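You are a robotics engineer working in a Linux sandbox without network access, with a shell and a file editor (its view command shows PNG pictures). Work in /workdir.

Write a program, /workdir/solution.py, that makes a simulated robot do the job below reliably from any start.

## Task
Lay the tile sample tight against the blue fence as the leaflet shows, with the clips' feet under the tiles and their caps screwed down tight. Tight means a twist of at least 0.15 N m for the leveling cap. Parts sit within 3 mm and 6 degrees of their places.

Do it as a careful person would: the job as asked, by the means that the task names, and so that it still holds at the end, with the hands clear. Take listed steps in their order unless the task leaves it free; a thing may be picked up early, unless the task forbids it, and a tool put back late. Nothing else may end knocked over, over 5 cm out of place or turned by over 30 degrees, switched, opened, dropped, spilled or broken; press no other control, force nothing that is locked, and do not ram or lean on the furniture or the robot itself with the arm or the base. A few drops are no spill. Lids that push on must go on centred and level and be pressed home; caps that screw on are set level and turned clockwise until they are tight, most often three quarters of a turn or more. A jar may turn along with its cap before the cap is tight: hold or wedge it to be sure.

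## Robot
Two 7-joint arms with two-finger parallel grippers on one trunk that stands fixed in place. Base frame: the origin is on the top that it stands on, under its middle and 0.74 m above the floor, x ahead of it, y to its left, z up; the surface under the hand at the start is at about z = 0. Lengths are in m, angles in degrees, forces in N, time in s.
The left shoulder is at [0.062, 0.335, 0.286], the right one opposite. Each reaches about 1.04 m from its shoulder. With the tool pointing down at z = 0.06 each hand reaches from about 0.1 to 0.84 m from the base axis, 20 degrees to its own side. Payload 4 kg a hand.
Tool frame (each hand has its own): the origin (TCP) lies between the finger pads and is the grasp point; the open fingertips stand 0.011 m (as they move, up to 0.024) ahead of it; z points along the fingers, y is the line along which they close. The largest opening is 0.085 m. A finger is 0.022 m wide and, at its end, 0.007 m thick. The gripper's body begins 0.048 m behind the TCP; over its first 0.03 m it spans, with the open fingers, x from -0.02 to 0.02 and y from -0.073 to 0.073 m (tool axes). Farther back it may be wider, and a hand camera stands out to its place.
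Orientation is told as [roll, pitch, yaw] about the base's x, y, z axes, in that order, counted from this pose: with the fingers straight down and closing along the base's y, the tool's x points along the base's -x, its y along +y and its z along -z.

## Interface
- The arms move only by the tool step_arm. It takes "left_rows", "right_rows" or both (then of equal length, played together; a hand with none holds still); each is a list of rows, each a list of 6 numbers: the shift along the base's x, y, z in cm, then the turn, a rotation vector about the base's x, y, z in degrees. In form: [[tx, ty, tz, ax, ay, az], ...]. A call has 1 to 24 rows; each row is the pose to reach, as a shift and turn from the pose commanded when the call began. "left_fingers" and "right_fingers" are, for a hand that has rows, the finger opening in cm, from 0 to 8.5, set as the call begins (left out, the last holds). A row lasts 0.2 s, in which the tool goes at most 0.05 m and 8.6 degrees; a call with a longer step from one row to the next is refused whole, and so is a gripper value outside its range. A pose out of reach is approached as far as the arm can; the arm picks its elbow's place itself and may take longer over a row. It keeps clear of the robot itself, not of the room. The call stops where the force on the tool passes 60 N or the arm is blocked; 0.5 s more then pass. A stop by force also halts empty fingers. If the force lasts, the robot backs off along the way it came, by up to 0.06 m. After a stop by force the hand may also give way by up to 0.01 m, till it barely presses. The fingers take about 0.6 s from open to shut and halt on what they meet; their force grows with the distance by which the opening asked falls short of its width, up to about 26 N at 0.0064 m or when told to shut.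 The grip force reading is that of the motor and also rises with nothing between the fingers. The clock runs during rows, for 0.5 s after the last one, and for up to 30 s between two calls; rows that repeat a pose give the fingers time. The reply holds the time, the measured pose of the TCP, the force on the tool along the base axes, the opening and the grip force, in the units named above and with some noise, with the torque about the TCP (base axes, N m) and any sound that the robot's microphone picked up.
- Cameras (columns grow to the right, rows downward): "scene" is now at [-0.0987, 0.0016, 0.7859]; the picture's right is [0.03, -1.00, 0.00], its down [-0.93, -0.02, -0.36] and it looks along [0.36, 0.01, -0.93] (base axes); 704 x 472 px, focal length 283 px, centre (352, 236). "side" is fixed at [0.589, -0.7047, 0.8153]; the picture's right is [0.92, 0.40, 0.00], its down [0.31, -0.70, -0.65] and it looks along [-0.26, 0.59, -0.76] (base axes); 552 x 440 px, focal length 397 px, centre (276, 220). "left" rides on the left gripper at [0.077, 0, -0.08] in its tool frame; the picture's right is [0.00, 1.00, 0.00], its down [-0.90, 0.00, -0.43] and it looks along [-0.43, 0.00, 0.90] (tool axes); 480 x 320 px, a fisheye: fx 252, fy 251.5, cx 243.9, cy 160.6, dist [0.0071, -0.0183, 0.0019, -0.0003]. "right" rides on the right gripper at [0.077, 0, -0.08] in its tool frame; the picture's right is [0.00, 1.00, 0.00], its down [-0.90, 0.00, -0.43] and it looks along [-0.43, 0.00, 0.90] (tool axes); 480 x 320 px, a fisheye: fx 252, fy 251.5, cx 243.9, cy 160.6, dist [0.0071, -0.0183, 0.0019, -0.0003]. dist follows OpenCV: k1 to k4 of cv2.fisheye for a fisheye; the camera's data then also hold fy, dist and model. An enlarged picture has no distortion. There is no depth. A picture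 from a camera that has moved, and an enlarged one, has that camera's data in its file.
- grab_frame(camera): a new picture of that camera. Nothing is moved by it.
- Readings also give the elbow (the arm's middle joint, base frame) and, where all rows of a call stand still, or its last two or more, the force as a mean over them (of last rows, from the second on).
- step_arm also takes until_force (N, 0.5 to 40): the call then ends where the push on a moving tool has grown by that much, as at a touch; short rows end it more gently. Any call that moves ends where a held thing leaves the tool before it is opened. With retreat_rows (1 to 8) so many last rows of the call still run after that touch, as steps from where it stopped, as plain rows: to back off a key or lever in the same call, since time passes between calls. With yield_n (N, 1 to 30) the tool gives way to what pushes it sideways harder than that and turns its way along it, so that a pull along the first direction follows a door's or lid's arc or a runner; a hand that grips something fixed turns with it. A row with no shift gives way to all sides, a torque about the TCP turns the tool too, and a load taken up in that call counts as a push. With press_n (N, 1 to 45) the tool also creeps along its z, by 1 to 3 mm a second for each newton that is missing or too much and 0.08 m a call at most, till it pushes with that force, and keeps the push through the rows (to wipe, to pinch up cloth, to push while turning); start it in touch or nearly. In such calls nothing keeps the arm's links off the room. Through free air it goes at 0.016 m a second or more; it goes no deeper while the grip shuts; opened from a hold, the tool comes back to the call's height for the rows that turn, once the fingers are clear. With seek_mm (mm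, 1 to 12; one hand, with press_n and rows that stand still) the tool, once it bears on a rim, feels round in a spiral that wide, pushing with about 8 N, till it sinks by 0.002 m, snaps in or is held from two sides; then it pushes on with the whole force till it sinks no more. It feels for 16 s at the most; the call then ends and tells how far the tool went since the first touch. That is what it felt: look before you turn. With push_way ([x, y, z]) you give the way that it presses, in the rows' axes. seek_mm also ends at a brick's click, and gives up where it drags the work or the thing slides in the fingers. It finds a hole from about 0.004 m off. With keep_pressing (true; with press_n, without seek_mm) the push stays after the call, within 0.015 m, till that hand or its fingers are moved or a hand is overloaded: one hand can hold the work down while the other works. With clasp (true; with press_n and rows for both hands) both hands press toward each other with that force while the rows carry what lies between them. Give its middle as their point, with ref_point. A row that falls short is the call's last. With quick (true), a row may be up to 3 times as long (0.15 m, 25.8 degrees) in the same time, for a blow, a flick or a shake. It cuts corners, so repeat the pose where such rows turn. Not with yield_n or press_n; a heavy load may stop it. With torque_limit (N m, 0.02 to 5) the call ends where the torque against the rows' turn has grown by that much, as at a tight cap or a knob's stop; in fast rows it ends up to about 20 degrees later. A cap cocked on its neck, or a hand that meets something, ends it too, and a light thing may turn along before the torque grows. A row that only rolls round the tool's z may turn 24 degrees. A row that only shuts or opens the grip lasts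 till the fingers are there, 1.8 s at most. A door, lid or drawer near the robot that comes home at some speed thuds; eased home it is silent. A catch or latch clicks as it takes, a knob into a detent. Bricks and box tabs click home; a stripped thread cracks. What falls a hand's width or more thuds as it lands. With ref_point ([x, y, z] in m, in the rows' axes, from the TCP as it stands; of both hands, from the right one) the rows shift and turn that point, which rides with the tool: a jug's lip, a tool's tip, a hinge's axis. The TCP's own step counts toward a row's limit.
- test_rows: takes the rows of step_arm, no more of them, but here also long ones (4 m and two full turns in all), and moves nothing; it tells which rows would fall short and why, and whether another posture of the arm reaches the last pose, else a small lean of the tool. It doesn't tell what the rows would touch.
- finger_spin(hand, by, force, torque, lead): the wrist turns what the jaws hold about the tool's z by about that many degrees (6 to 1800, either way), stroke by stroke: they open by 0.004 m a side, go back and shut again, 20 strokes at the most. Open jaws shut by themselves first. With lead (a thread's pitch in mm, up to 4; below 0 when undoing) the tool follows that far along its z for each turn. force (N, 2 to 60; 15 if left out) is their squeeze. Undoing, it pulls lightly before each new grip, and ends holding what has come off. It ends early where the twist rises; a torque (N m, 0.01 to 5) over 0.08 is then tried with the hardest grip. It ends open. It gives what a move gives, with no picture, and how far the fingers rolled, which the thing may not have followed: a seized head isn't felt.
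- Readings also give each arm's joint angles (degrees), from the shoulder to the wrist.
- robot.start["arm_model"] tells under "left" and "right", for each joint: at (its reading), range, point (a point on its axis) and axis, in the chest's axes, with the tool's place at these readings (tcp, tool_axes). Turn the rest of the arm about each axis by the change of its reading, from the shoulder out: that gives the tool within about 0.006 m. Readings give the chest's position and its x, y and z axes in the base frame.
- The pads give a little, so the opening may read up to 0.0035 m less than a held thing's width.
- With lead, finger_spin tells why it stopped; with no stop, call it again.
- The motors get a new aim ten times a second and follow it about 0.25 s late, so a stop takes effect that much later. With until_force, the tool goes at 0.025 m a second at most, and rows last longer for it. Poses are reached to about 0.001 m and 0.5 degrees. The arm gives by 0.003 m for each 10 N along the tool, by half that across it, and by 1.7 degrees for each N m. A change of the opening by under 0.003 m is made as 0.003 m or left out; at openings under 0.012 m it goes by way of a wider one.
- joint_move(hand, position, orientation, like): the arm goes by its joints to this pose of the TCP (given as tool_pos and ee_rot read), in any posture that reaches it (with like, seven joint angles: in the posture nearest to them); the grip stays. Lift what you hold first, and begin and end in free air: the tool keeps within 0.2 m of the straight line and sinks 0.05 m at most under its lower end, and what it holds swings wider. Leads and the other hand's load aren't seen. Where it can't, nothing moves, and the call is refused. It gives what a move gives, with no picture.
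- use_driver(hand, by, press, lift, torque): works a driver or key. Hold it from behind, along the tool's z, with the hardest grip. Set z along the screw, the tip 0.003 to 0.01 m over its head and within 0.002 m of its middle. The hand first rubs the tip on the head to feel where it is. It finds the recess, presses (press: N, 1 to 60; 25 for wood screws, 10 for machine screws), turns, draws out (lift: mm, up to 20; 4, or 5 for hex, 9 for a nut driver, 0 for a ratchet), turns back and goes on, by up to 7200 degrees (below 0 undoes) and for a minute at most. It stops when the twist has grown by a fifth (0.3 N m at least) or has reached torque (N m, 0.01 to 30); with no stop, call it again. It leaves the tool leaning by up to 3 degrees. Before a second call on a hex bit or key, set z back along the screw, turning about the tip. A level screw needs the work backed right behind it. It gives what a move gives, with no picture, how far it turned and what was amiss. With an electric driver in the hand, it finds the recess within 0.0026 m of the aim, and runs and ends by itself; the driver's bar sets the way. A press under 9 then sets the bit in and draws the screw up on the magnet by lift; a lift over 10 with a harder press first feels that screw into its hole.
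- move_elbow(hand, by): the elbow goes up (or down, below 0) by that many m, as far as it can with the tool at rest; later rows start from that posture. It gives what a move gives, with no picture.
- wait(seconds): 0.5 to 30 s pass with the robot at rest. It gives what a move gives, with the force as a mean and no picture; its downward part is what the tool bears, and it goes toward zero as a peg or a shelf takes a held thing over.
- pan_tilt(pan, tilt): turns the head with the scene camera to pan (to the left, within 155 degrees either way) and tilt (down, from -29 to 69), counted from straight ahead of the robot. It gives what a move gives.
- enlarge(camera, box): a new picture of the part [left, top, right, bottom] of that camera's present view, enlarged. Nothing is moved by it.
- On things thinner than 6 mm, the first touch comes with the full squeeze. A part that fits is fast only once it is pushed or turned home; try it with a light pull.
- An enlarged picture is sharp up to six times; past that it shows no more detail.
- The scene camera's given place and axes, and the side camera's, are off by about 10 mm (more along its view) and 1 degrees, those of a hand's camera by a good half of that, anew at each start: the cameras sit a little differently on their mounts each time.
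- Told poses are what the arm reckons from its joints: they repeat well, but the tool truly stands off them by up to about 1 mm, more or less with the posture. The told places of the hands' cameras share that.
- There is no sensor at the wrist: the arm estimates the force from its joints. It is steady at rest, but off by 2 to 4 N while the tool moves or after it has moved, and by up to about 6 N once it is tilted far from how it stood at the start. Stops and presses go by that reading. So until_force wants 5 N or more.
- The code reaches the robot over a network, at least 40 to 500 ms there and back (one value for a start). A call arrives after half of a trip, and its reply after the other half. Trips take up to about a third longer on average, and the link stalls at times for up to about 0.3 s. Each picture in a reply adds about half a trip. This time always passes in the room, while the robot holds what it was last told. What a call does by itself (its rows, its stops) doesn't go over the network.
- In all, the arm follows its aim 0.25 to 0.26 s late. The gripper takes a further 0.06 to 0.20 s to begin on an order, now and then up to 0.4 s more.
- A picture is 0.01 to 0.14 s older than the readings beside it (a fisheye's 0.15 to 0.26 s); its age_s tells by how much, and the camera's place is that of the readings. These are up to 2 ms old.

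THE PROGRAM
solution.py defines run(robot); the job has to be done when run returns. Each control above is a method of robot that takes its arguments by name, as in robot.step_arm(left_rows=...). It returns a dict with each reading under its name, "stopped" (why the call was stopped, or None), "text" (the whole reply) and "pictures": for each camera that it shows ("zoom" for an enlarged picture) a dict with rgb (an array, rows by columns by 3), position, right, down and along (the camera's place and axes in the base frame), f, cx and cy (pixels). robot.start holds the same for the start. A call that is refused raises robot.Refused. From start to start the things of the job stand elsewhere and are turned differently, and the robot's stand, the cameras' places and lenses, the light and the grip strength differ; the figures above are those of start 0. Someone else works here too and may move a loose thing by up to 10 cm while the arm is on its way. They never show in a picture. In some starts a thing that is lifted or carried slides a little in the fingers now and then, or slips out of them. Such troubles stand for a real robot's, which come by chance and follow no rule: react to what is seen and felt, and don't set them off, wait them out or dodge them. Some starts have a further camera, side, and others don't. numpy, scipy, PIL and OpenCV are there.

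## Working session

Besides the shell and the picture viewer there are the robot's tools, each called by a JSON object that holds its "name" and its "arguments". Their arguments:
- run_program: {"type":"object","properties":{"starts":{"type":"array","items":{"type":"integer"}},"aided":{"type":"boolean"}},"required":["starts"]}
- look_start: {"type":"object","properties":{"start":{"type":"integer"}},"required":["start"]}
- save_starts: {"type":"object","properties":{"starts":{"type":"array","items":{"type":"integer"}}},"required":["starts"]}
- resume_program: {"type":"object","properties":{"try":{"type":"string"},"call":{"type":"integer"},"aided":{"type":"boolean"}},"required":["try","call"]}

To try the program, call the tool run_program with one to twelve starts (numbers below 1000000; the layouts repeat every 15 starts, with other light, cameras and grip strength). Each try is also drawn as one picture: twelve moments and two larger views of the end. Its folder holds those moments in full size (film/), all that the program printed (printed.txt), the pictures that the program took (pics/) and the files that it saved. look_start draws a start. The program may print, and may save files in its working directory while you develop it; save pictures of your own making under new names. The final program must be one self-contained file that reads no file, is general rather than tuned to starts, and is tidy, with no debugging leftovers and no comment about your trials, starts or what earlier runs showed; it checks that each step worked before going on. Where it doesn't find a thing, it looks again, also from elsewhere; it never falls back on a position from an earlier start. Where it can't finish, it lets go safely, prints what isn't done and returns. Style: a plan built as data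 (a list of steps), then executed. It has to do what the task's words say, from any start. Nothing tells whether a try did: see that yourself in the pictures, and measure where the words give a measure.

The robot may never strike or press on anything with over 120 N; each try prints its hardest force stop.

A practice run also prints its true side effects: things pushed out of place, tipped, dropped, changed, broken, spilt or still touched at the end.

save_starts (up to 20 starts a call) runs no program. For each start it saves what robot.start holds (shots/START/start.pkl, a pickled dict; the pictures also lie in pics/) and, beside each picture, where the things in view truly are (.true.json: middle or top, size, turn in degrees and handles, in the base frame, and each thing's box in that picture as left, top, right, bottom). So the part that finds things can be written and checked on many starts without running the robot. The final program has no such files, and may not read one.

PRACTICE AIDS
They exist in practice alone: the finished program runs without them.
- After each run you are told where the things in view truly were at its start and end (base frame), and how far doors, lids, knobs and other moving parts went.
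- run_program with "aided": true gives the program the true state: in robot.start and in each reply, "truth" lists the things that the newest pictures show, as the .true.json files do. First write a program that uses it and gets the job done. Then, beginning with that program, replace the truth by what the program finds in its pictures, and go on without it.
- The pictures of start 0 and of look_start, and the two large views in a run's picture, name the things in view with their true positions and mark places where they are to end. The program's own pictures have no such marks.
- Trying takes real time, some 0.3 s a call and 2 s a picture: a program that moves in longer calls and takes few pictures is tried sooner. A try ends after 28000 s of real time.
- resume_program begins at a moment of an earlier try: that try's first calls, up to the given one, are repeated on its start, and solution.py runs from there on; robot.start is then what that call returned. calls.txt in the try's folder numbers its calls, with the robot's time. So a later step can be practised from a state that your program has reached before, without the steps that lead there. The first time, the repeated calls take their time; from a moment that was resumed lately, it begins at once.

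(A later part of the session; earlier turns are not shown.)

```bash
cd /workdir; cat src/10_geometry.py src/20_vision.py
```

```text
"""Lays the tile sample of the leaflet against the blue fence and screws the leveling caps tight.

Lengths are in metres, angles in degrees, and poses are 4 x 4 matrices in the robot's base frame.
The board's own frame has its origin on the table under the fence's inner corner, x pointing out
from the back fence and y along it. A part's frame has its origin in the middle of its underside.
"""
import collections
import contextlib
import copy
import functools
import itertools
from dataclasses import dataclass, replace

import cv2
import numpy as np
from scipy.optimize import least_squares
from scipy.spatial import cKDTree
from scipy.spatial.transform import Rotation


class Trouble(Exception):
    """A step can't be done."""


# ---------------------------------------------------------------------------------------- poses

def shift(x=0.0, y=0.0, z=0.0):
    pose = np.eye(4)
    pose[:3, 3] = x, y, z
    return pose


def turn(x=0.0, y=0.0, z=0.0):
    """The turn by a rotation vector."""
    pose = np.eye(4)
    pose[:3, :3] = Rotation.from_rotvec([x, y, z], degrees=True).as_matrix()
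    return pose


def turn_vector(pose):
    return Rotation.from_matrix(pose[:3, :3]).as_rotvec(degrees=True)


def flat(x, y, z=0.0, yaw=0.0):
    return shift(x, y, z) @ turn(z=yaw)


def placed(pose, position):
    """The same orientation at another position."""
    pose = pose.copy()
    pose[:3, 3] = position
    return pose


def apply(pose, points):
    return np.asarray(points, float) @ pose[:3, :3].T + pose[:3, 3]


def heading(pose):
    return np.degrees(np.arctan2(pose[1, 0], pose[0, 0]))


def lean(pose):
    """How far the pose's z axis is from the plumb line."""
    return np.degrees(np.arccos(min(1.0, abs(pose[2, 2]))))


def tipping(pose):
    """The level rotation vector that tips the plumb line onto the pose's z axis."""
    axis = np.cross([0, 0, 1], pose[:3, 2])
    return axis / max(np.linalg.norm(axis), 1e-9) * lean(pose)


def wrap(angle, period=360.0):
    return (angle + period / 2) % period - period / 2


def aligned(pose, period, yaw=0.0):
    """The pose turned by whole periods till its heading is nearest to `yaw`."""
    return pose @ turn(z=yaw - heading(pose) + wrap(heading(pose) - yaw, period))


def apart(a, b):
    """Distance of two poses seen from above."""
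    return np.linalg.norm(a[:2, 3] - b[:2, 3])


inv = np.linalg.inv
UP = np.array([0.0, 0.0, 1.0])
DOWN = np.diag([-1.0, 1.0, -1.0, 1.0])      # the tool pointing down, closing along y


# --------------------------------------------------------------------------------------- shapes

def box(xs, ys, zs):
    return np.array(list(itertools.product(xs, ys, zs)), float)


def corners(bounds):
    return box(*np.transpose(bounds))


def lathe(*rings, sides=24):
    """The corners of a round body, from (radius, height) pairs."""
    a = np.arange(sides) * 2 * np.pi / sides
    return np.vstack([np.c_[r * np.cos(a), r * np.sin(a), np.full(sides, z)] for r, z in rings])


def spread(low, high, step):
    return np.linspace(low, high, int(np.ceil((high - low) / step - 1e-6)) + 1)


def filled(xs, ys, zs, step):
    """Points that fill a box."""
    return box(*(spread(low, high, step) for low, high in (xs, ys, zs)))


def post(radius, low, high, step):
    """Points on an upright cylinder."""
    sides = max(8, int(2 * np.pi * radius / step))
    return lathe(*((radius, z) for z in spread(low, high, step)), sides=sides)


@dataclass(eq=False)
class Kind:
    """What the parts of one kind have in common."""
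    name: str
    colour: str
    size: tuple             # extent along its x, y and z
    pieces: list            # convex bodies whose outline shows in its colour
    cloud: np.ndarray       # points on it, to keep the hand clear of it
    width: float            # what the fingers read when they hold it
    opening: float          # how far the fingers open to take it
    grip_height: float      # where the middle of the pads should lie
    collar: float           # the fingertips stay above this height
    period: float           # the turn about z after which it looks the same
    veiled: tuple = ()      # (low corner, high corner) of a region that other things hide

    @property
    def is_tile(self):
        return self.name.endswith("tile")

    @property
    def middle(self):
        return np.array([0.0, 0.0, self.size[2] / 2])

    @property
    def bounds(self):
        x, y, z = self.size
        return np.array([[-x / 2, -y / 2, 0.0], [x / 2, y / 2, z]])

    @property
    def hull(self):
        return corners(self.bounds) if self.is_tile else np.vstack(self.pieces)

    def grounded(self, pose):
        """The pose at the height where the part just touches the table."""
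        return shift(z=-apply(pose, self.hull)[:, 2].min()) @ pose


def tile_kind(colour, length, glazed):
    xs, ys = (-0.025, 0.025), (-length / 2, length / 2)
    glaze = box((-0.0249, 0.0249), (-glazed / 2, glazed / 2), [0.010])
    return Kind(colour + " tile", colour, (0.05, length, 0.010), [glaze],
                filled(xs, ys, (0.002, 0.010), 0.009), 0.0496, 0.068, 0.005, 0.0015, 180)


GREEN = tile_kind("green", 0.125, 0.122)        # spacer lugs stand out at its ends
CREAM = tile_kind("cream", 0.250, 0.2496)
CLIP = Kind("clip", "yellow", (0.036, 0.022, 0.046),
            [box((-0.018, 0.018), (-0.0111, 0.0111), (0.0, 0.0023)),
             box((-0.001, 0.001), (-0.009, 0.009), (0.002, 0.014)),
             lathe((0.005, 0.014), (0.005, 0.043), (0.0035, 0.046))],
            np.vstack([filled((-0.018, 0.018), (-0.011, 0.011), (0.002, 0.002), 0.008),
                       post(0.005, 0.008, 0.046, 0.007)]),
            0.0097, 0.034, 0.036, 0.016, 180)
CAP = Kind("cap", "red", (0.036, 0.036, 0.028),
           [lathe((0.018, 0.0), (0.018, 0.0035), (0.013, 0.008)),
            lathe((0.0127, 0.007), (0.0127, 0.027), (0.0118, 0.028))],
           np.vstack([post(0.018, 0.004, 0.004, 0.007), post(0.0135, 0.007, 0.028, 0.007)]),
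           0.0263, 0.048, 0.022, 0.0105, 15)
KINDS = (GREEN, CREAM, CLIP, CAP)

# What shows of a clip between two tiles, and of one with a tile on one side only.
STEM = replace(CLIP, pieces=CLIP.pieces[2:], veiled=((-1, -1, -1), (1, 1, 0.016)))
HALF_CLIP = replace(CLIP, pieces=[box((0.0, 0.018), (-0.0111, 0.0111), (0.0, 0.0023)), CLIP.pieces[2]],
                    veiled=((-1, -1, -1), (0.009, 1, 0.016)))


@dataclass(eq=False)
class Part:
    kind: Kind
    pose: np.ndarray
    drift: np.ndarray = None        # its velocity, if it is still rolling or creeping on
    time: float = 0.0               # the moment at which it then has this pose

    def advance(self, time):
        """Moves the pose on, or back, to that moment."""
        if self.drift is not None:
            self.pose, self.time = shift(*self.drift * (time - self.time)) @ self.pose, time

    @property
    def middle(self):
        return apply(self.pose, self.kind.middle)

    @property
    def cloud(self):
        return apply(self.pose, self.kind.cloud)

    @property
    def bodies(self):
        """Convex bodies that cover it."""
        kind = self.kind
        return [apply(self.pose, b[::max(1, len(b) // 24)]) for b in ([kind.hull] if kind.is_tile else kind.pieces)]

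    @property
    def stands(self):
        """Whether it stands upright on the table itself."""
        return self.pose[2, 2] > 0.9999 and abs(self.pose[2, 3]) < 0.0001


# The board, in its own frame.
BED_TOP, RIB_TOP, FENCE_TOP, TILE_TOP = 0.012, 0.0155, 0.0223, 0.0255
BED = ((-0.020, 0.200), (-0.020, 0.275))
FENCES = [((-0.020, 0.0), (-0.020, 0.275)), ((0.0, 0.200), (-0.020, 0.0))]
SCREWS = np.array([[-0.010, 0.245, FENCE_TOP], [-0.010, 0.025, FENCE_TOP],
                   [0.0375, -0.010, FENCE_TOP], [0.1775, -0.010, FENCE_TOP]])
BOARD_MIDDLE = np.array([0.090, 0.1275, RIB_TOP])


@dataclass(frozen=True)
class Place:
    """Where a part belongs, in the board's frame."""
    kind: Kind
    x: float
    y: float
    z: float

    @property
    def pose(self):
        return shift(self.x, self.y, self.z)


# The sample as the leaflet shows it, in the order of laying.
ROWS, JOINTS, CHANNELS = (0.025, 0.077, 0.129), (0.051, 0.103), (0.0625, 0.1875)
FIRST_ROW, LAST_ROW = ([Place(GREEN, x, y, RIB_TOP) for y in CHANNELS] for x in ROWS[::2])
MIDDLE_ROW = [Place(CREAM, ROWS[1], 0.125, RIB_TOP)]
FIRST_CLIPS, LAST_CLIPS = ([Place(CLIP, x, y, BED_TOP) for y in CHANNELS] for x in JOINTS)
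CAPS = [Place(CAP, x, y, TILE_TOP) for x in JOINTS for y in CHANNELS]
PLACES = FIRST_ROW + FIRST_CLIPS + MIDDLE_ROW + LAST_CLIPS + LAST_ROW + CAPS
NEEDED = collections.Counter(place.kind for place in PLACES)
THREAD_START = 0.035        # the height of a cap's underside where its thread takes
PITCH = 0.0025

# The leaflet, in a frame under the middle of its lower edge, with x pointing out from its face.
LEAFLET_WIDTH, LEAFLET_HEIGHT, LEAFLET_LEAN, LEAFLET_DEPTH = 0.42, 0.265, 0.137, 0.193
LEAFLET_HULL = np.vstack([box((0.0, -LEAFLET_DEPTH), (-0.21, 0.21), [0.0]),
                          box([-LEAFLET_LEAN], (-0.21, 0.21), [LEAFLET_HEIGHT])])


def fingertip(gap):
    """How far the fingertips stand ahead of the tool's origin at this opening."""
    return np.interp(gap, [0.0, 0.012, 0.030, 0.050, 0.070, 0.085],
                     [0.0240, 0.0242, 0.0236, 0.0208, 0.0162, 0.0110])


def hand_boxes(gap):
    """The hand in its tool frame, as (low corner, high corner) pairs.

    The fingers and the palm, which the hand's camera sees, come first."""
    h, t = gap / 2, fingertip(gap)
    finger = [((-0.011, h, t - 0.038), (0.011, h + 0.007, t)),
              ((-0.008, h, t - 0.033), (0.008, h + 0.014, t - 0.007)),
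              ((-0.014, h, t - 0.045), (0.014, h + 0.024, t - 0.032)),
              ((-0.019, h, t - 0.058), (0.019, h + 0.032, t - 0.044)),
              ((-0.019, min(h, 0.02), -0.100), (0.019, 0.066 + 0.2 * h, t - 0.060))]
    mirrored = [((low[0], -high[1], low[2]), (high[0], -low[1], high[2])) for low, high in finger]
    body = [((-0.020, -0.040, -0.080), (0.020, 0.040, -0.049)),
            ((-0.038, -0.040, -0.130), (0.038, 0.040, -0.070)),
            ((-0.055, -0.020, -0.122), (0.097, 0.020, -0.080)),
            ((-0.045, -0.047, -0.172), (0.080, 0.047, -0.128))]
    return np.array(finger + mirrored + body)


BOXES_IN_SIGHT = 11


# --------------------------------------------------------------------------------------- vision

USUAL_TABLE_COLOUR = np.array([119.0, 105.0, 83.0])


def ramp(value, low, high):
    return np.clip((value - low) / (high - low), 0, 1).astype(np.float32)


def nudge(change, about):
    """The small motion [x, y, z, rotation vector] about a point."""
    return shift(*(about + change[:3])) @ turn(*change[3:]) @ shift(*-np.asarray(about))


class View:
    """A picture and the camera that took it. The camera sits on a carrier, a hand or the head."""

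    def __init__(self, picture, carrier, told=None, time=0.0):
        self.rgb = picture["rgb"].astype(np.float32)
        self.carrier = carrier
        self.time = time - picture.get("age_s", 0.0)
        self.told = self.told_pose(picture) if told is None else told
        self.focal = np.array([picture["f"], picture.get("fy", picture["f"])], float)
        self.centre = np.array([picture["cx"], picture["cy"]], float) - 0.5
        self.dist = picture.get("dist")
        self.clear = np.ones(self.rgb.shape[:2], np.float32)
        self.set_table_colour(USUAL_TABLE_COLOUR)
        self.correct(np.eye(4))

    @staticmethod
    def told_pose(picture):
        pose = shift(*picture["position"])
        u, _, v = np.linalg.svd(np.array([picture["right"], picture["down"], picture["along"]]).T)
        pose[:3, :3] = u @ v
        return pose

    def set_table_colour(self, colour):
        self.table_colour, self.maps = colour, {}
        return colour

    def correct(self, mount):
        """Allows for the camera's error of mounting, a small motion in the carrier's frame."""
        self.pose = self.carrier @ mount @ inv(self.carrier) @ self.told
        self.origin = self.pose[:3, 3]
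        return self

    def bend(self, angle):
        return 1 + sum(k * angle ** (2 * i + 2) for i, k in enumerate(self.dist))

    def project(self, points):
        local = (np.asarray(points, float) - self.origin) @ self.pose[:3, :3]
        if self.dist is None:
            return local[..., :2] / np.maximum(local[..., 2:], 1e-3) * self.focal + self.centre
        radius = np.maximum(np.linalg.norm(local[..., :2], axis=-1, keepdims=True), 1e-9)
        angle = np.minimum(np.arctan2(radius, local[..., 2:]), 1.5)
        return local[..., :2] * angle * self.bend(angle) / radius * self.focal + self.centre

    def on_plane(self, pixels, z):
        """Where the rays through these pixels meet the height z."""
        m = (np.asarray(pixels, float) - self.centre) / self.focal
        depth = np.ones(m.shape[:-1] + (1,))
        if self.dist is not None:
            angle = radius = np.maximum(np.linalg.norm(m, axis=-1, keepdims=True), 1e-9)
            for _ in range(6):
                angle = radius / self.bend(angle)
            m, depth = m * np.sin(angle) / radius, np.cos(angle)
        rays = np.concatenate([m, depth], -1) @ self.pose[:3, :3].T
        return self.origin + rays * (z - self.origin[2]) / np.minimum(rays[..., 2:], -1e-3)

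    def frame(self, point, half):
        """A box inside the picture that reaches `half` pixels round a point, if it can."""
        size = np.array(self.rgb.shape[1::-1])
        half = np.minimum(half, size / 2)
        middle = np.clip(self.project(point), half, size - half)
        return np.r_[middle - half, middle + half].round().astype(int).tolist()

    def read(self, image, pixels):
        """The image's values at these pixels; zero outside the picture."""
        shape = pixels.shape[:-1]
        grid = np.clip(pixels, -9, 9000).astype(np.float32).reshape(-1, shape[-1], 2)
        if len(grid) > 30000:
            grid = grid.reshape(shape[0], -1, 2)
        values = cv2.remap(image, grid[..., 0], grid[..., 1], cv2.INTER_LINEAR)
        return values.reshape(shape + image.shape[2:])

    def silhouette(self, bodies, grow=0):
        """The mask of the pixels that these convex bodies cover."""
        mask = np.zeros(self.clear.shape, np.uint8)
        for body in bodies:
            a, b = np.triu_indices(len(body))
            mix = np.linspace(0, 1, 7)[:, None, None]
            points = (mix * body[a] + (1 - mix) * body[b]).reshape(-1, 3)
            points = points[(points - self.origin) @ self.pose[:3, 2] > 0.01]
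            if len(points) > 2:
                pixels = np.clip(self.project(points), -5000, 5000).round().astype(np.int32)
                cv2.fillConvexPoly(mask, cv2.convexHull(pixels), 1)
        return cv2.dilate(mask, np.ones((2 * grow + 1,) * 2, np.uint8))

    def hide(self, bodies, grow=2):
        """Leaves out of all measurements what lies behind these bodies."""
        self.clear = self.clear * (1 - self.silhouette(bodies, grow))
< truncated lines 389-543 >
...n an edge
    in_sight: float = 0.0       # share of the outline that is in sight

    @property
    def good(self):
        return self.agreement > 0.6 and self.in_sight > 0.4


def fit(views, kind, pose, freedoms=ON_A_LEVEL, doubt=0.008):
    """Moves a part's model till its outline lies on the edges in the pictures.

    Each row of `freedoms` is a motion that the part may have made, at its usual size, about its
    middle and in the base's axes. `doubt` is how far off the outline may be at first."""
    middle = apply(pose, kind.middle)
    amounts = np.zeros(len(freedoms))
    spacing = 0.005 if kind.is_tile else 0.0015

    def moved(values):
        return nudge(values @ freedoms, middle) @ pose

    result = Fit(pose)
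    for reach in np.geomspace(doubt, min(doubt, 0.0012), 6):
        now = moved(amounts)
        rates, misses, close, seen, ends = [], [], [], [], []
        for view in views:
            size = view.scale(middle)
            points, normals = outline(view, kind.pieces, now, spacing)
            if kind.veiled:
                shown = ((points < kind.veiled[0]) | (points > kind.veiled[1])).any(1)
                points, normals = points[shown], normals[shown]
            pixels = view.project(apply(now, points))
            offsets, found, visible = find_edges(view, kind, pixels, normals, max(2, round(reach / size)))
            unit = max(1.0, 0.00025 / size)
            rate = [((view.project(apply(moved(amounts + 0.01 * e), points)) - pixels) * normals).sum(1)
                    for e in np.eye(len(amounts))]
            rates.append(np.transpose(rate)[found] * 100 / unit)
            misses.append(offsets[found] / unit)
            close.append((found & (abs(offsets) < max(1.3, 0.0008 / size)))[visible])
            seen.append(visible)
            ends.append(np.trunc(points[visible, 1] / kind.pieces[0][:, 1].max() * 1.001))
        rates, misses = np.vstack(rates), np.concatenate(misses)
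        if len(misses) < 8:
            return Fit(now)
        step = np.zeros(len(amounts))
        for _ in range(8):
            left = misses - rates @ step
            weights = 0.3 / (1 + (left / max(0.5, np.median(abs(left)))) ** 2)
            step = np.linalg.solve((rates.T * weights) @ rates + np.eye(len(step)),
                                   (rates.T * weights) @ misses - amounts)
        amounts = amounts + step
        close, ends = np.concatenate(close), np.concatenate(ends)
        result = Fit(moved(amounts), close.sum() / max(1, len(close)), np.concatenate(seen).mean())
        if kind.is_tile and not any(close[ends == end].sum() > max(3, 0.6 * (ends == end).sum()) for end in (-1, 1)):
            result.agreement = 0.0      # the long sides alone don't tell where a tile is
    return result


class Patch:
    """The largest patch of a kind's colour that a picture shows near a point."""

    WAYS = lathe((1.0, 0.0), sides=12)[:, :2].T

    def __init__(self, view, kind, point):
        self.view, self.scale = view, view.scale(point)
        mask = (view.likeness(kind.colour) * view.clear > 0.5).astype(np.uint8)
        distance = cv2.distanceTransform(1 - mask, cv2.DIST_L2, 3) * self.scale
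        self.distance = np.minimum(distance, np.where(view.clear > 0.5, 0.03, 0.002)).astype(np.float32)
        labels = cv2.connectedComponents(cv2.morphologyEx(mask, cv2.MORPH_OPEN, np.ones((3, 3), np.uint8)))[1]
        pixels, labels = np.argwhere(labels)[:, ::-1], labels[labels > 0]
        near = np.linalg.norm(pixels - view.project(point), axis=1) * self.scale < 0.025 + kind.size[1] / 4
        own = pixels[labels == np.bincount(labels[near], minlength=1).argmax()]
        self.extent = (own @ self.WAYS).max(0, initial=-np.inf)

    def mismatch(self, bodies):
        """For each set of points, how far it strays from the colour and falls short of covering the patch."""
        pixels = self.view.project(bodies)
        astray = self.view.read(self.distance - 0.002, pixels).mean(1) + 0.002
        return astray + np.maximum(0, self.extent - (pixels @ self.WAYS).max(1)).mean(1) * self.scale / 2


def locate(views, kind, point, climbers=200):
    """Fits a part that lies near a point, in any way, to pictures from several sides.

    Many poses wander toward where they match its patch of colour; the best are fitted to the edges."""
    def mismatch(turns, middles):
        points = (body - kind.middle) @ turns.as_matrix().transpose(0, 2, 1) + middles[:, None]
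        return sum(patch.mismatch(points) for patch in patches) + np.maximum(0, -points[..., 2].min(1) - 0.002)

    def checked(pose):
        """Each picture may be off a little by itself."""
        fits = [fit([view], kind, pose, ANY_WAY[:3] / 8, doubt=0.002) for view in views]
        return Fit(pose, np.mean([f.agreement for f in fits]), np.mean([f.in_sight for f in fits]))

    random, patches = np.random.default_rng(0), [Patch(view, kind, point) for view in views]
    inner = filled(*np.transpose(kind.pieces[0][[0, -1]]), 0.025) if kind.is_tile else kind.cloud[::3]
    body = np.vstack([inner] + [piece[::1 + 2 * (len(piece) > 8)] for piece in kind.pieces])
    turns = Rotation.from_rotvec(random.uniform(-np.pi, np.pi, (climbers, 3)) * (UP if kind.is_tile else 1))
    middles = point + random.normal(0, kind.size[1] / 5, (climbers, 3)) * [1, 1, 0.1]
    best = mismatch(turns, middles)
    for size in np.geomspace(1, 0.05, 150):
        steps = random.normal(0, size, (2, climbers, 3)) * (random.random((2, climbers, 3)) < 0.5)
        new_turns = Rotation.from_rotvec(steps[0] * (0.2 if kind.is_tile else 0.7)) * turns
        new_middles = middles + steps[1] * 0.012
        new = mismatch(new_turns, new_middles)
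        turns = Rotation.from_quat(np.where((new < best)[:, None], new_turns.as_quat(), turns.as_quat()))
        middles, best = np.where((new < best)[:, None], new_middles, middles), np.minimum(new, best)
    poses = []
    for i in np.argsort(best)[:climbers // 3]:
        pose = shift(*middles[i]) @ turn(*turns[i].as_rotvec(degrees=True)) @ shift(*-kind.middle)
        if len(poses) < 5 and all(cKDTree(apply(p, body)).query(apply(pose, body))[0].max() > 0.008 for p in poses):
            poses.append(pose)
    fits = [checked(fit(views, kind, pose, ANY_WAY, doubt=0.004).pose) for pose in poses]
    fits += [] if kind.is_tile else [checked(fit(views, kind, find_lying(views[0], kind, point).pose).pose)]
    return max(fits, key=lambda f: f.agreement * f.in_sight)


def colour_share(view, part):
    """The share of the part's silhouette that shows its colour."""
    mask = view.silhouette(part.bodies) * view.clear
    return (view.likeness(part.kind.colour) * mask).sum() / max(1.0, mask.sum())


def find_board(view):
    """The board's rough pose from its L of blue fences, or None."""
    top = TopView(view, (0.3, 0.0), 0.75, FENCE_TOP, cell=0.005)
    about_middle = [tuple(np.subtract(r, m) for r, m in zip(fence, BOARD_MIDDLE)) for fence in FENCES]
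    for x, y, yaw in top.match("blue", about_middle, np.arange(0, 360, 3), 0.6):
        return flat(x, y, 0, yaw) @ shift(*-BOARD_MIDDLE[:2])
    return None


def find_screws(view, board):
    """The fence's white screws in a picture, as (index, pixel) pairs."""
    blue = (view.likeness("blue") > 0.5).astype(np.uint8)
    contours, nesting = cv2.findContours(blue, cv2.RETR_CCOMP, cv2.CHAIN_APPROX_NONE)
    spots = []
    for contour, links in zip(contours, nesting[0] if contours else []):
        if links[3] < 0 or len(contour) < 8:
            continue
        across = np.ptp(view.on_plane(contour[:, 0], FENCE_TOP), axis=0)[:2]
        mask = cv2.drawContours(np.zeros_like(blue), [contour], -1, 1, -1)
        red = view.rgb[..., 0]
        low = np.median(red[cv2.dilate(mask, np.ones((5, 5), np.uint8)) > mask])
        high = red[mask > 0].max()
        if across.min() > 0.004 and across.max() < 0.018 and high > low + 35:
            moments = cv2.moments(mask * np.clip((red - low) / (high - low) - 0.2, 0, 0.6))
            spots.append([moments["m10"] / moments["m00"], moments["m01"] / moments["m00"]])
    if not spots:
        return []
    errors = view.on_plane(spots, FENCE_TOP)[:, None, :2] - apply(board, SCREWS)[:, :2]
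    near = errors[np.linalg.norm(errors, axis=-1) < (0.05 if len(spots) > 1 else 0.012)]
    groups = [np.argwhere(np.linalg.norm(errors - e, axis=-1) < 0.016) for e in near]
    best = max(groups, key=len, default=[])
    return [(screw, np.array(spots[spot])) for spot, screw in best] if len(best) >= min(2, len(spots)) else []


def solve_mount(sightings, board, pivot, board_is_known=False):
    """A camera's error of mounting and the board's pose, from (view, screws) pairs.

    Returns them and the typical miss, in metres on the board."""
    usual = np.array([0.007] * 3 + [0.8] * 3 + [0.03, 0.03, 3.0]) * np.r_[[1] * 6, [not board_is_known] * 3]

    def unpack(x):
        x = x * usual
        return nudge(x[:6], pivot), board @ flat(x[6], x[7], 0, x[8])

    def misses(x):
        mount, pose = unpack(x)
        screws = apply(pose, SCREWS)
        return np.concatenate([(view.correct(mount).on_plane(pixel, FENCE_TOP) - screws[i])[:2]
                               for view, found in sightings for i, pixel in found])

    x = least_squares(lambda x: np.r_[misses(x) / 0.0004, x / 2], np.zeros(9), loss="soft_l1").x
    return (*unpack(x), np.median(abs(misses(x))))


def table_colour(views, board):
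    """The table's colour as one camera shows it, from a band around the board."""
    band = filled((-0.02, 0.28), (-0.10, 0.36), (0, 0), 0.01)
    band = apply(board, band[(band[:, 0] > 0.24) | (abs(band[:, 1] - BOARD_MIDDLE[1]) > 0.19)])
    colours = np.vstack([v.read(v.rgb * v.clear[..., None], v.project(band)) for v in views])
    colours = colours[(colours[:, 0] > colours[:, 1]) & (colours[:, 1] > 1.08 * colours[:, 2])]
    return np.median(colours, axis=0) if len(colours) > 30 else views[0].table_colour


def find_table(view, board):
    """The corners of the part of the table that the picture shows."""
    middle = apply(board, BOARD_MIDDLE)
    top = TopView(view, middle, 0.9, 0.0, cell=0.008)
    mask = cv2.morphologyEx((top.draw("table") > 0.5).astype(np.uint8), cv2.MORPH_OPEN, np.ones((6, 6)))
    _, labels, stats, _ = cv2.connectedComponentsWithStats(mask)
    large = 1 + np.flatnonzero(stats[1:, cv2.CC_STAT_AREA] > 0.25 * stats[1:, cv2.CC_STAT_AREA].max(initial=0))
    points = np.vstack([top.point(np.argwhere(np.isin(labels, large))[:, ::-1]), middle[:2]])
    return cv2.convexHull(points.astype(np.float32))[:, 0]


def find_leaflet(view, board):
    """The leaflet's pose: where the table shows just outside its outline and not inside it."""
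    def border(margin):
        up = np.linspace(0.05, 0.5, 10)
        sides = [np.c_[-LEAFLET_LEAN * up, np.full(10, s * (LEAFLET_WIDTH / 2 + margin)), LEAFLET_HEIGHT * up]
                 for s in (-1, 1)]
        return np.vstack(sides + [box([margin], np.linspace(-0.2, 0.2, 20), [0.0])])

    places = apply(board, filled((-0.25, -0.02), (-0.15, 0.40), (0, 0), 0.006))
    best = (-np.inf, None)
    for yaw in heading(board) + np.arange(-45, 46, 1.5):
        outer, inner = (view.read(view.likeness("table"),
                                  view.project(places[:, None] + apply(turn(z=yaw), border(m)))).mean(1)
                        for m in (0.007, -0.007))
        score = outer - inner
        if score.max() > best[0]:
            best = (score.max(), flat(*places[score.argmax()], yaw))
    return best[1]


def guess_tiles(view, kind, middle, half):
    top = TopView(view, middle, half, kind.size[2])
    rectangle = tuple((-s / 2, s / 2) for s in kind.size[:2])
    found = top.match(kind.colour, [rectangle], np.arange(0, 180, 5), 0.5)
    return [[flat(x, y, 0, yaw)] for x, y, yaw in itertools.islice(found, 6)]


def colour_spots(view, kind, z):
    """Yields the middle, taken to be at the height z, and the area of each patch of a kind's colour."""
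    mask = (view.likeness(kind.colour) * view.clear > 0.5).astype(np.uint8)
    mask = cv2.morphologyEx(mask, cv2.MORPH_OPEN if kind.is_tile else cv2.MORPH_CLOSE, np.ones((3, 3), np.uint8))
    _, _, stats, middles = cv2.connectedComponentsWithStats(mask)
    for area, pixel in zip(stats[1:, cv2.CC_STAT_AREA], middles[1:]):
        point = view.on_plane(pixel, z)
        yield point, area * view.scale(point) ** 2


def guess_small_parts(view, kind):
    return [[flat(*point[:2], 0, yaw) for yaw in np.arange(0, kind.period, 30)]
            for point, area in colour_spots(view, kind, 0.011) if 0.0003 < area < 0.003]


def find_lying(view, kind, point):
    """Fits a clip or cap that lies on its side on the table, near a point."""
    def on_spot(pose):
        pixels = np.argwhere(view.silhouette(Part(kind, pose).bodies))[:, ::-1]
        return shift(*spot - view.on_plane(pixels.mean(0), spot[2])) @ pose if len(pixels) else pose

    spot = min((spot for spot, area in colour_spots(view, kind, 0.008) if area > 0.0002),
               key=lambda spot: np.linalg.norm(spot - point), default=point)
    fits = []
    for about in np.eye(3)[:2]:
        side = min((kind.grounded(turn(*about * angle) @ shift(*-kind.middle)) for angle in range(90, 115)),
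                   key=lambda pose: apply(pose, kind.middle)[2])
        fits += [fit([view], kind, on_spot(flat(*spot[:2], 0, yaw) @ side), doubt=0.005) for yaw in range(0, 360, 15)]
    return max(fits, key=lambda f: f.agreement * f.in_sight * colour_share(view, Part(kind, f.pose)) ** 2)


def stands_on_table(view, part):
    """Whether the table shows around the part."""
    body = [apply(part.pose, corners(part.kind.bounds))]
    ring = (view.silhouette(body, round(0.016 / view.scale(part.middle))) - view.silhouette(body, 1)) * view.clear
    return (view.likeness("table") * ring).sum() > 0.25 * ring.sum()


def is_gone(view, part):
    """Whether the bare table shows where the part was."""
    pixels = view.project(part.cloud)
    return (view.read(view.likeness("table") * view.clear, pixels) > 0.5).mean() > 0.7


def find_parts(view, middle, half, known):
    """The parts that stand on the table within `half` of a point."""
    parts = []
    for kind in KINDS:
        guesses = guess_tiles(view, kind, middle, half + 0.1) if kind.is_tile else guess_small_parts(view, kind)
        guesses += [[part.pose] for part in known if part.kind is kind]
        for poses in guesses:
            if (np.linalg.norm(poses[0][:2, 3] - middle[:2]) > half
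                    or any(p.kind is kind and apart(p.pose, poses[0]) < 0.02 for p in parts)):
                continue
            best = max((fit([view], kind, pose) for pose in poses), key=lambda f: f.agreement)
            part = Part(kind, best.pose)
            if best.good and colour_share(view, part) > 0.45 and stands_on_table(view, part):
                parts.append(part)
    return parts
```

```bash
cd /workdir; sed -n 98,260p src/20_vision.py
```

```text
        return cv2.dilate(mask, np.ones((2 * grow + 1,) * 2, np.uint8))

    def hide(self, bodies, grow=2):
        """Leaves out of all measurements what lies behind these bodies."""
        self.clear = self.clear * (1 - self.silhouette(bodies, grow))
        return self

    def scale(self, point):
        """The size of a pixel at this point."""
        return np.linalg.norm(point - self.origin) / self.focal[0]

    def without(self, parts):
        """The same picture with these parts left out of all measurements."""
        view = copy.copy(self)
        for part in parts:
            view.hide(part.bodies, int(np.ceil(0.003 / self.scale(part.middle))))
        return view

    def likeness(self, colour):
        """How much each pixel has this colour, from 0 to 1, judged against the table's colour."""
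        if not self.maps:
            smooth = cv2.GaussianBlur(self.rgb, (0, 0), 0.7)
            r, g, b = np.moveaxis(smooth / self.table_colour + 0.04, -1, 0)
            total = r + g + b
            warm, cool = np.log(r / g), np.log(b / g)
            lit = ramp(total, 0.55, 0.8)
            self.maps = {
                "red": ramp((r - np.maximum(g, b)) / total, 0.05, 0.14),
                "yellow": ramp((np.minimum(r, g) - b) / total, 0.04, 0.13),
                "green": ramp(-warm, 0.12, 0.20) * ramp(-cool, -0.36, -0.28) * lit,
                "blue": ramp(cool - warm, 0.55, 0.80) * ramp(cool, 0.33, 0.45),
                "cream": (ramp(total, 3.3, 3.9) * ramp(cool, 0.04, 0.10) * ramp(-cool, -0.34, -0.27)
                          * ramp(warm, -0.22, -0.15)),
                "table": ramp(-abs(warm), -0.09, -0.05) * ramp(-abs(cool), -0.13, -0.08) * lit}
        return self.maps[colour]


class TopView:
    """A square of a level plane, drawn as seen from straight above."""

    def __init__(self, view, middle, half, z, cell=0.004):
        self.view, self.cell = view, cell
        self.corner = np.asarray(middle[:2]) - half
        steps = np.arange(int(2 * half / cell)) * cell
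        x, y = np.meshgrid(self.corner[0] + steps, self.corner[1] + steps)
        self.pixels = view.project(np.dstack([x, y, np.full_like(x, z)]))
        self.clear = view.read(view.clear, self.pixels)

    def draw(self, colour):
        return self.view.read(self.view.likeness(colour), self.pixels) * self.clear

    def point(self, cell):
        return self.corner + np.asarray(cell) * self.cell

    def stencil(self, rectangles, yaw, half, grow=0.0):
        """The (x range, y range) rectangles, turned about the middle of a square image."""
        n = int(half / self.cell)
        image = np.zeros((2 * n + 1,) * 2, np.uint8)
        for xs, ys in rectangles:
            points = box((xs[0] - grow, xs[1] + grow), (ys[0] - grow, ys[1] + grow), [0])
            cells = apply(turn(z=yaw), points[[0, 1, 3, 2]])[:, :2] / self.cell + n
            cv2.fillConvexPoly(image, (cells * 16).round().astype(np.int32), 1, shift=4)
        return image.astype(np.float32)

    def match(self, colour, rectangles, yaws, least):
        """Yields, the best first, the (x, y, yaw) where the rectangles have that colour and
        their surroundings don't."""
        image = self.draw(colour)
        half = max(np.hypot(x, y) for xs, ys in rectangles for x in xs for y in ys) + 0.03

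        def mean(kernel):
            kernel = kernel / kernel.sum()
            seen = cv2.filter2D(self.clear, -1, kernel, borderType=cv2.BORDER_CONSTANT)
            total = cv2.filter2D(image, -1, kernel, borderType=cv2.BORDER_CONSTANT)
            return total / np.maximum(seen, 0.6)

        best, best_yaw = np.zeros_like(image), np.zeros_like(image)
        for yaw in yaws if image.sum() > 50 else []:
            inner, near, far = (self.stencil(rectangles, yaw, half, g) for g in (-0.003, 0.002, 0.014))
            score = mean(inner) - mean(far - near)
            best_yaw[score > best] = yaw
            best = np.maximum(best, score)
        while best.max() > least:
            row, column = np.unravel_index(best.argmax(), best.shape)
            yaw = best_yaw[row, column]
            yield (*self.point([column, row]), yaw)
            taken = self.stencil(rectangles, yaw, half, 0.02)
            rows, columns = np.nonzero(taken)
            best[np.clip(rows + row - len(taken) // 2, 0, len(best) - 1),
                 np.clip(columns + column - len(taken) // 2, 0, len(best) - 1)] = 0


def outline(view, pieces, pose, spacing):
    """Points on the outline of convex pieces, in their own frame, and its normals in the picture."""
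    toward = apply(pose, np.vstack(pieces).mean(0)) - view.origin
    aim = Rotation.align_vectors([[0, 0, 1]], [toward])[0].as_matrix()

    def flatten(points):
        local = (apply(pose, points) - view.origin) @ aim.T
        return (local[:, :2] / np.maximum(local[:, 2:], 1e-3)).astype(np.float32)

    rims = [p[cv2.convexHull(flatten(p) * 1000, returnPoints=False)[:, 0]] for p in pieces]
    points, ahead = [], []
    for rim in rims:
        ends = np.roll(rim, -1, 0)
        lengths = np.linalg.norm(ends - rim, axis=1)
        marks = np.arange(spacing / 2, lengths.sum(), spacing)
        edge = np.searchsorted(np.cumsum(lengths), marks)
        way = (ends - rim)[edge] / lengths[edge, None]
        samples = ends[edge] - way * (np.cumsum(lengths)[edge] - marks)[:, None]
        free = np.ones(len(samples), bool)
        for other in (r for r in rims if r is not rim):
            a = flatten(other)
            side, offset = np.roll(a, -1, 0) - a, flatten(samples)[:, None] - a
            free &= (side[:, 0] * offset[..., 1] - side[:, 1] * offset[..., 0]).min(1) < 0
        points.append(samples[free])
        ahead.append(samples[free] + way[free] * 1e-4)
    points, ahead = np.vstack(points), np.vstack(ahead)
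    tangents = view.project(apply(pose, ahead)) - view.project(apply(pose, points))
    tangents /= np.maximum(np.linalg.norm(tangents, axis=1, keepdims=True), 1e-9)
    return points, tangents[:, ::-1] * [1, -1]


def find_edges(view, kind, pixels, normals, reach):
    """Looks for the part's edge along each normal, up to `reach` pixels either way.

    Returns the offsets, which points have an edge, and which could be seen at all."""
    steps = np.arange(-reach - 1.5, reach + 1.6, 0.5)
    lines = pixels[:, None] + steps[None, :, None] * normals[:, None]
    clear = view.read(view.clear, lines) > 0.99
    if kind.is_tile:
        # The glaze is even, so its edge is the first marked change on the way out.
        profile = np.log(view.read(view.rgb, lines) + 25)
        profile = cv2.GaussianBlur(profile, (7, 1), 1.2)
        change = profile[:, 4:] - profile[:, :-4]
        grey = change.mean(-1, keepdims=True)
        slope = np.linalg.norm(2.5 * (change - grey) + 0.6 * grey, axis=-1) * clear[:, 4:]
        strong = slope >= np.maximum(0.07, 0.35 * slope.max(1, keepdims=True))
        strong &= np.maximum.accumulate(view.read(view.likeness(kind.colour), lines), axis=1)[:, :-4] > 0.3
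    else:
        profile = cv2.GaussianBlur(view.read(view.likeness(kind.colour), lines), (5, 1), 0.8)
        slope = (profile[:, :-4] - profile[:, 4:]) * clear[:, 4:]
        rank = slope * np.exp(-0.5 * (steps[2:-2] / (reach + 1)) ** 2)
        strong = (slope > 0.25) & (rank >= 0.85 * rank.max(1, keepdims=True))
    peak = strong[:, 1:-1] & (slope[:, 1:-1] >= slope[:, :-2]) & (slope[:, 1:-1] > slope[:, 2:])
    at, row = peak.argmax(1) + 1, np.arange(len(pixels))
    before, top, after = (slope[row, at + d] for d in (-1, 0, 1))
    offsets = steps[at + 2] + 0.25 * (before - after) / np.minimum(before - 2 * top + after, -1e-6)
    seen = clear[:, len(steps) // 2 - 3:len(steps) // 2 + 4].all(1)
    return offsets, peak.any(1) & clear[row, at] & clear[row, np.minimum(at + 6, len(steps) - 1)], seen


ON_A_LEVEL = np.diag([0.01, 0.01, 0.0, 0.0, 0.0, 15.0])[[0, 1, 5]]
ANY_WAY = np.diag([0.005, 0.005, 0.005, 10.0, 10.0, 10.0])


@dataclass
class Fit:
    pose: np.ndarray
    agreement: float = 0.0      # share of the outline in sight that lies on an edge
    in_sight: float = 0.0       # share of the outline that is in sight

    @property
```

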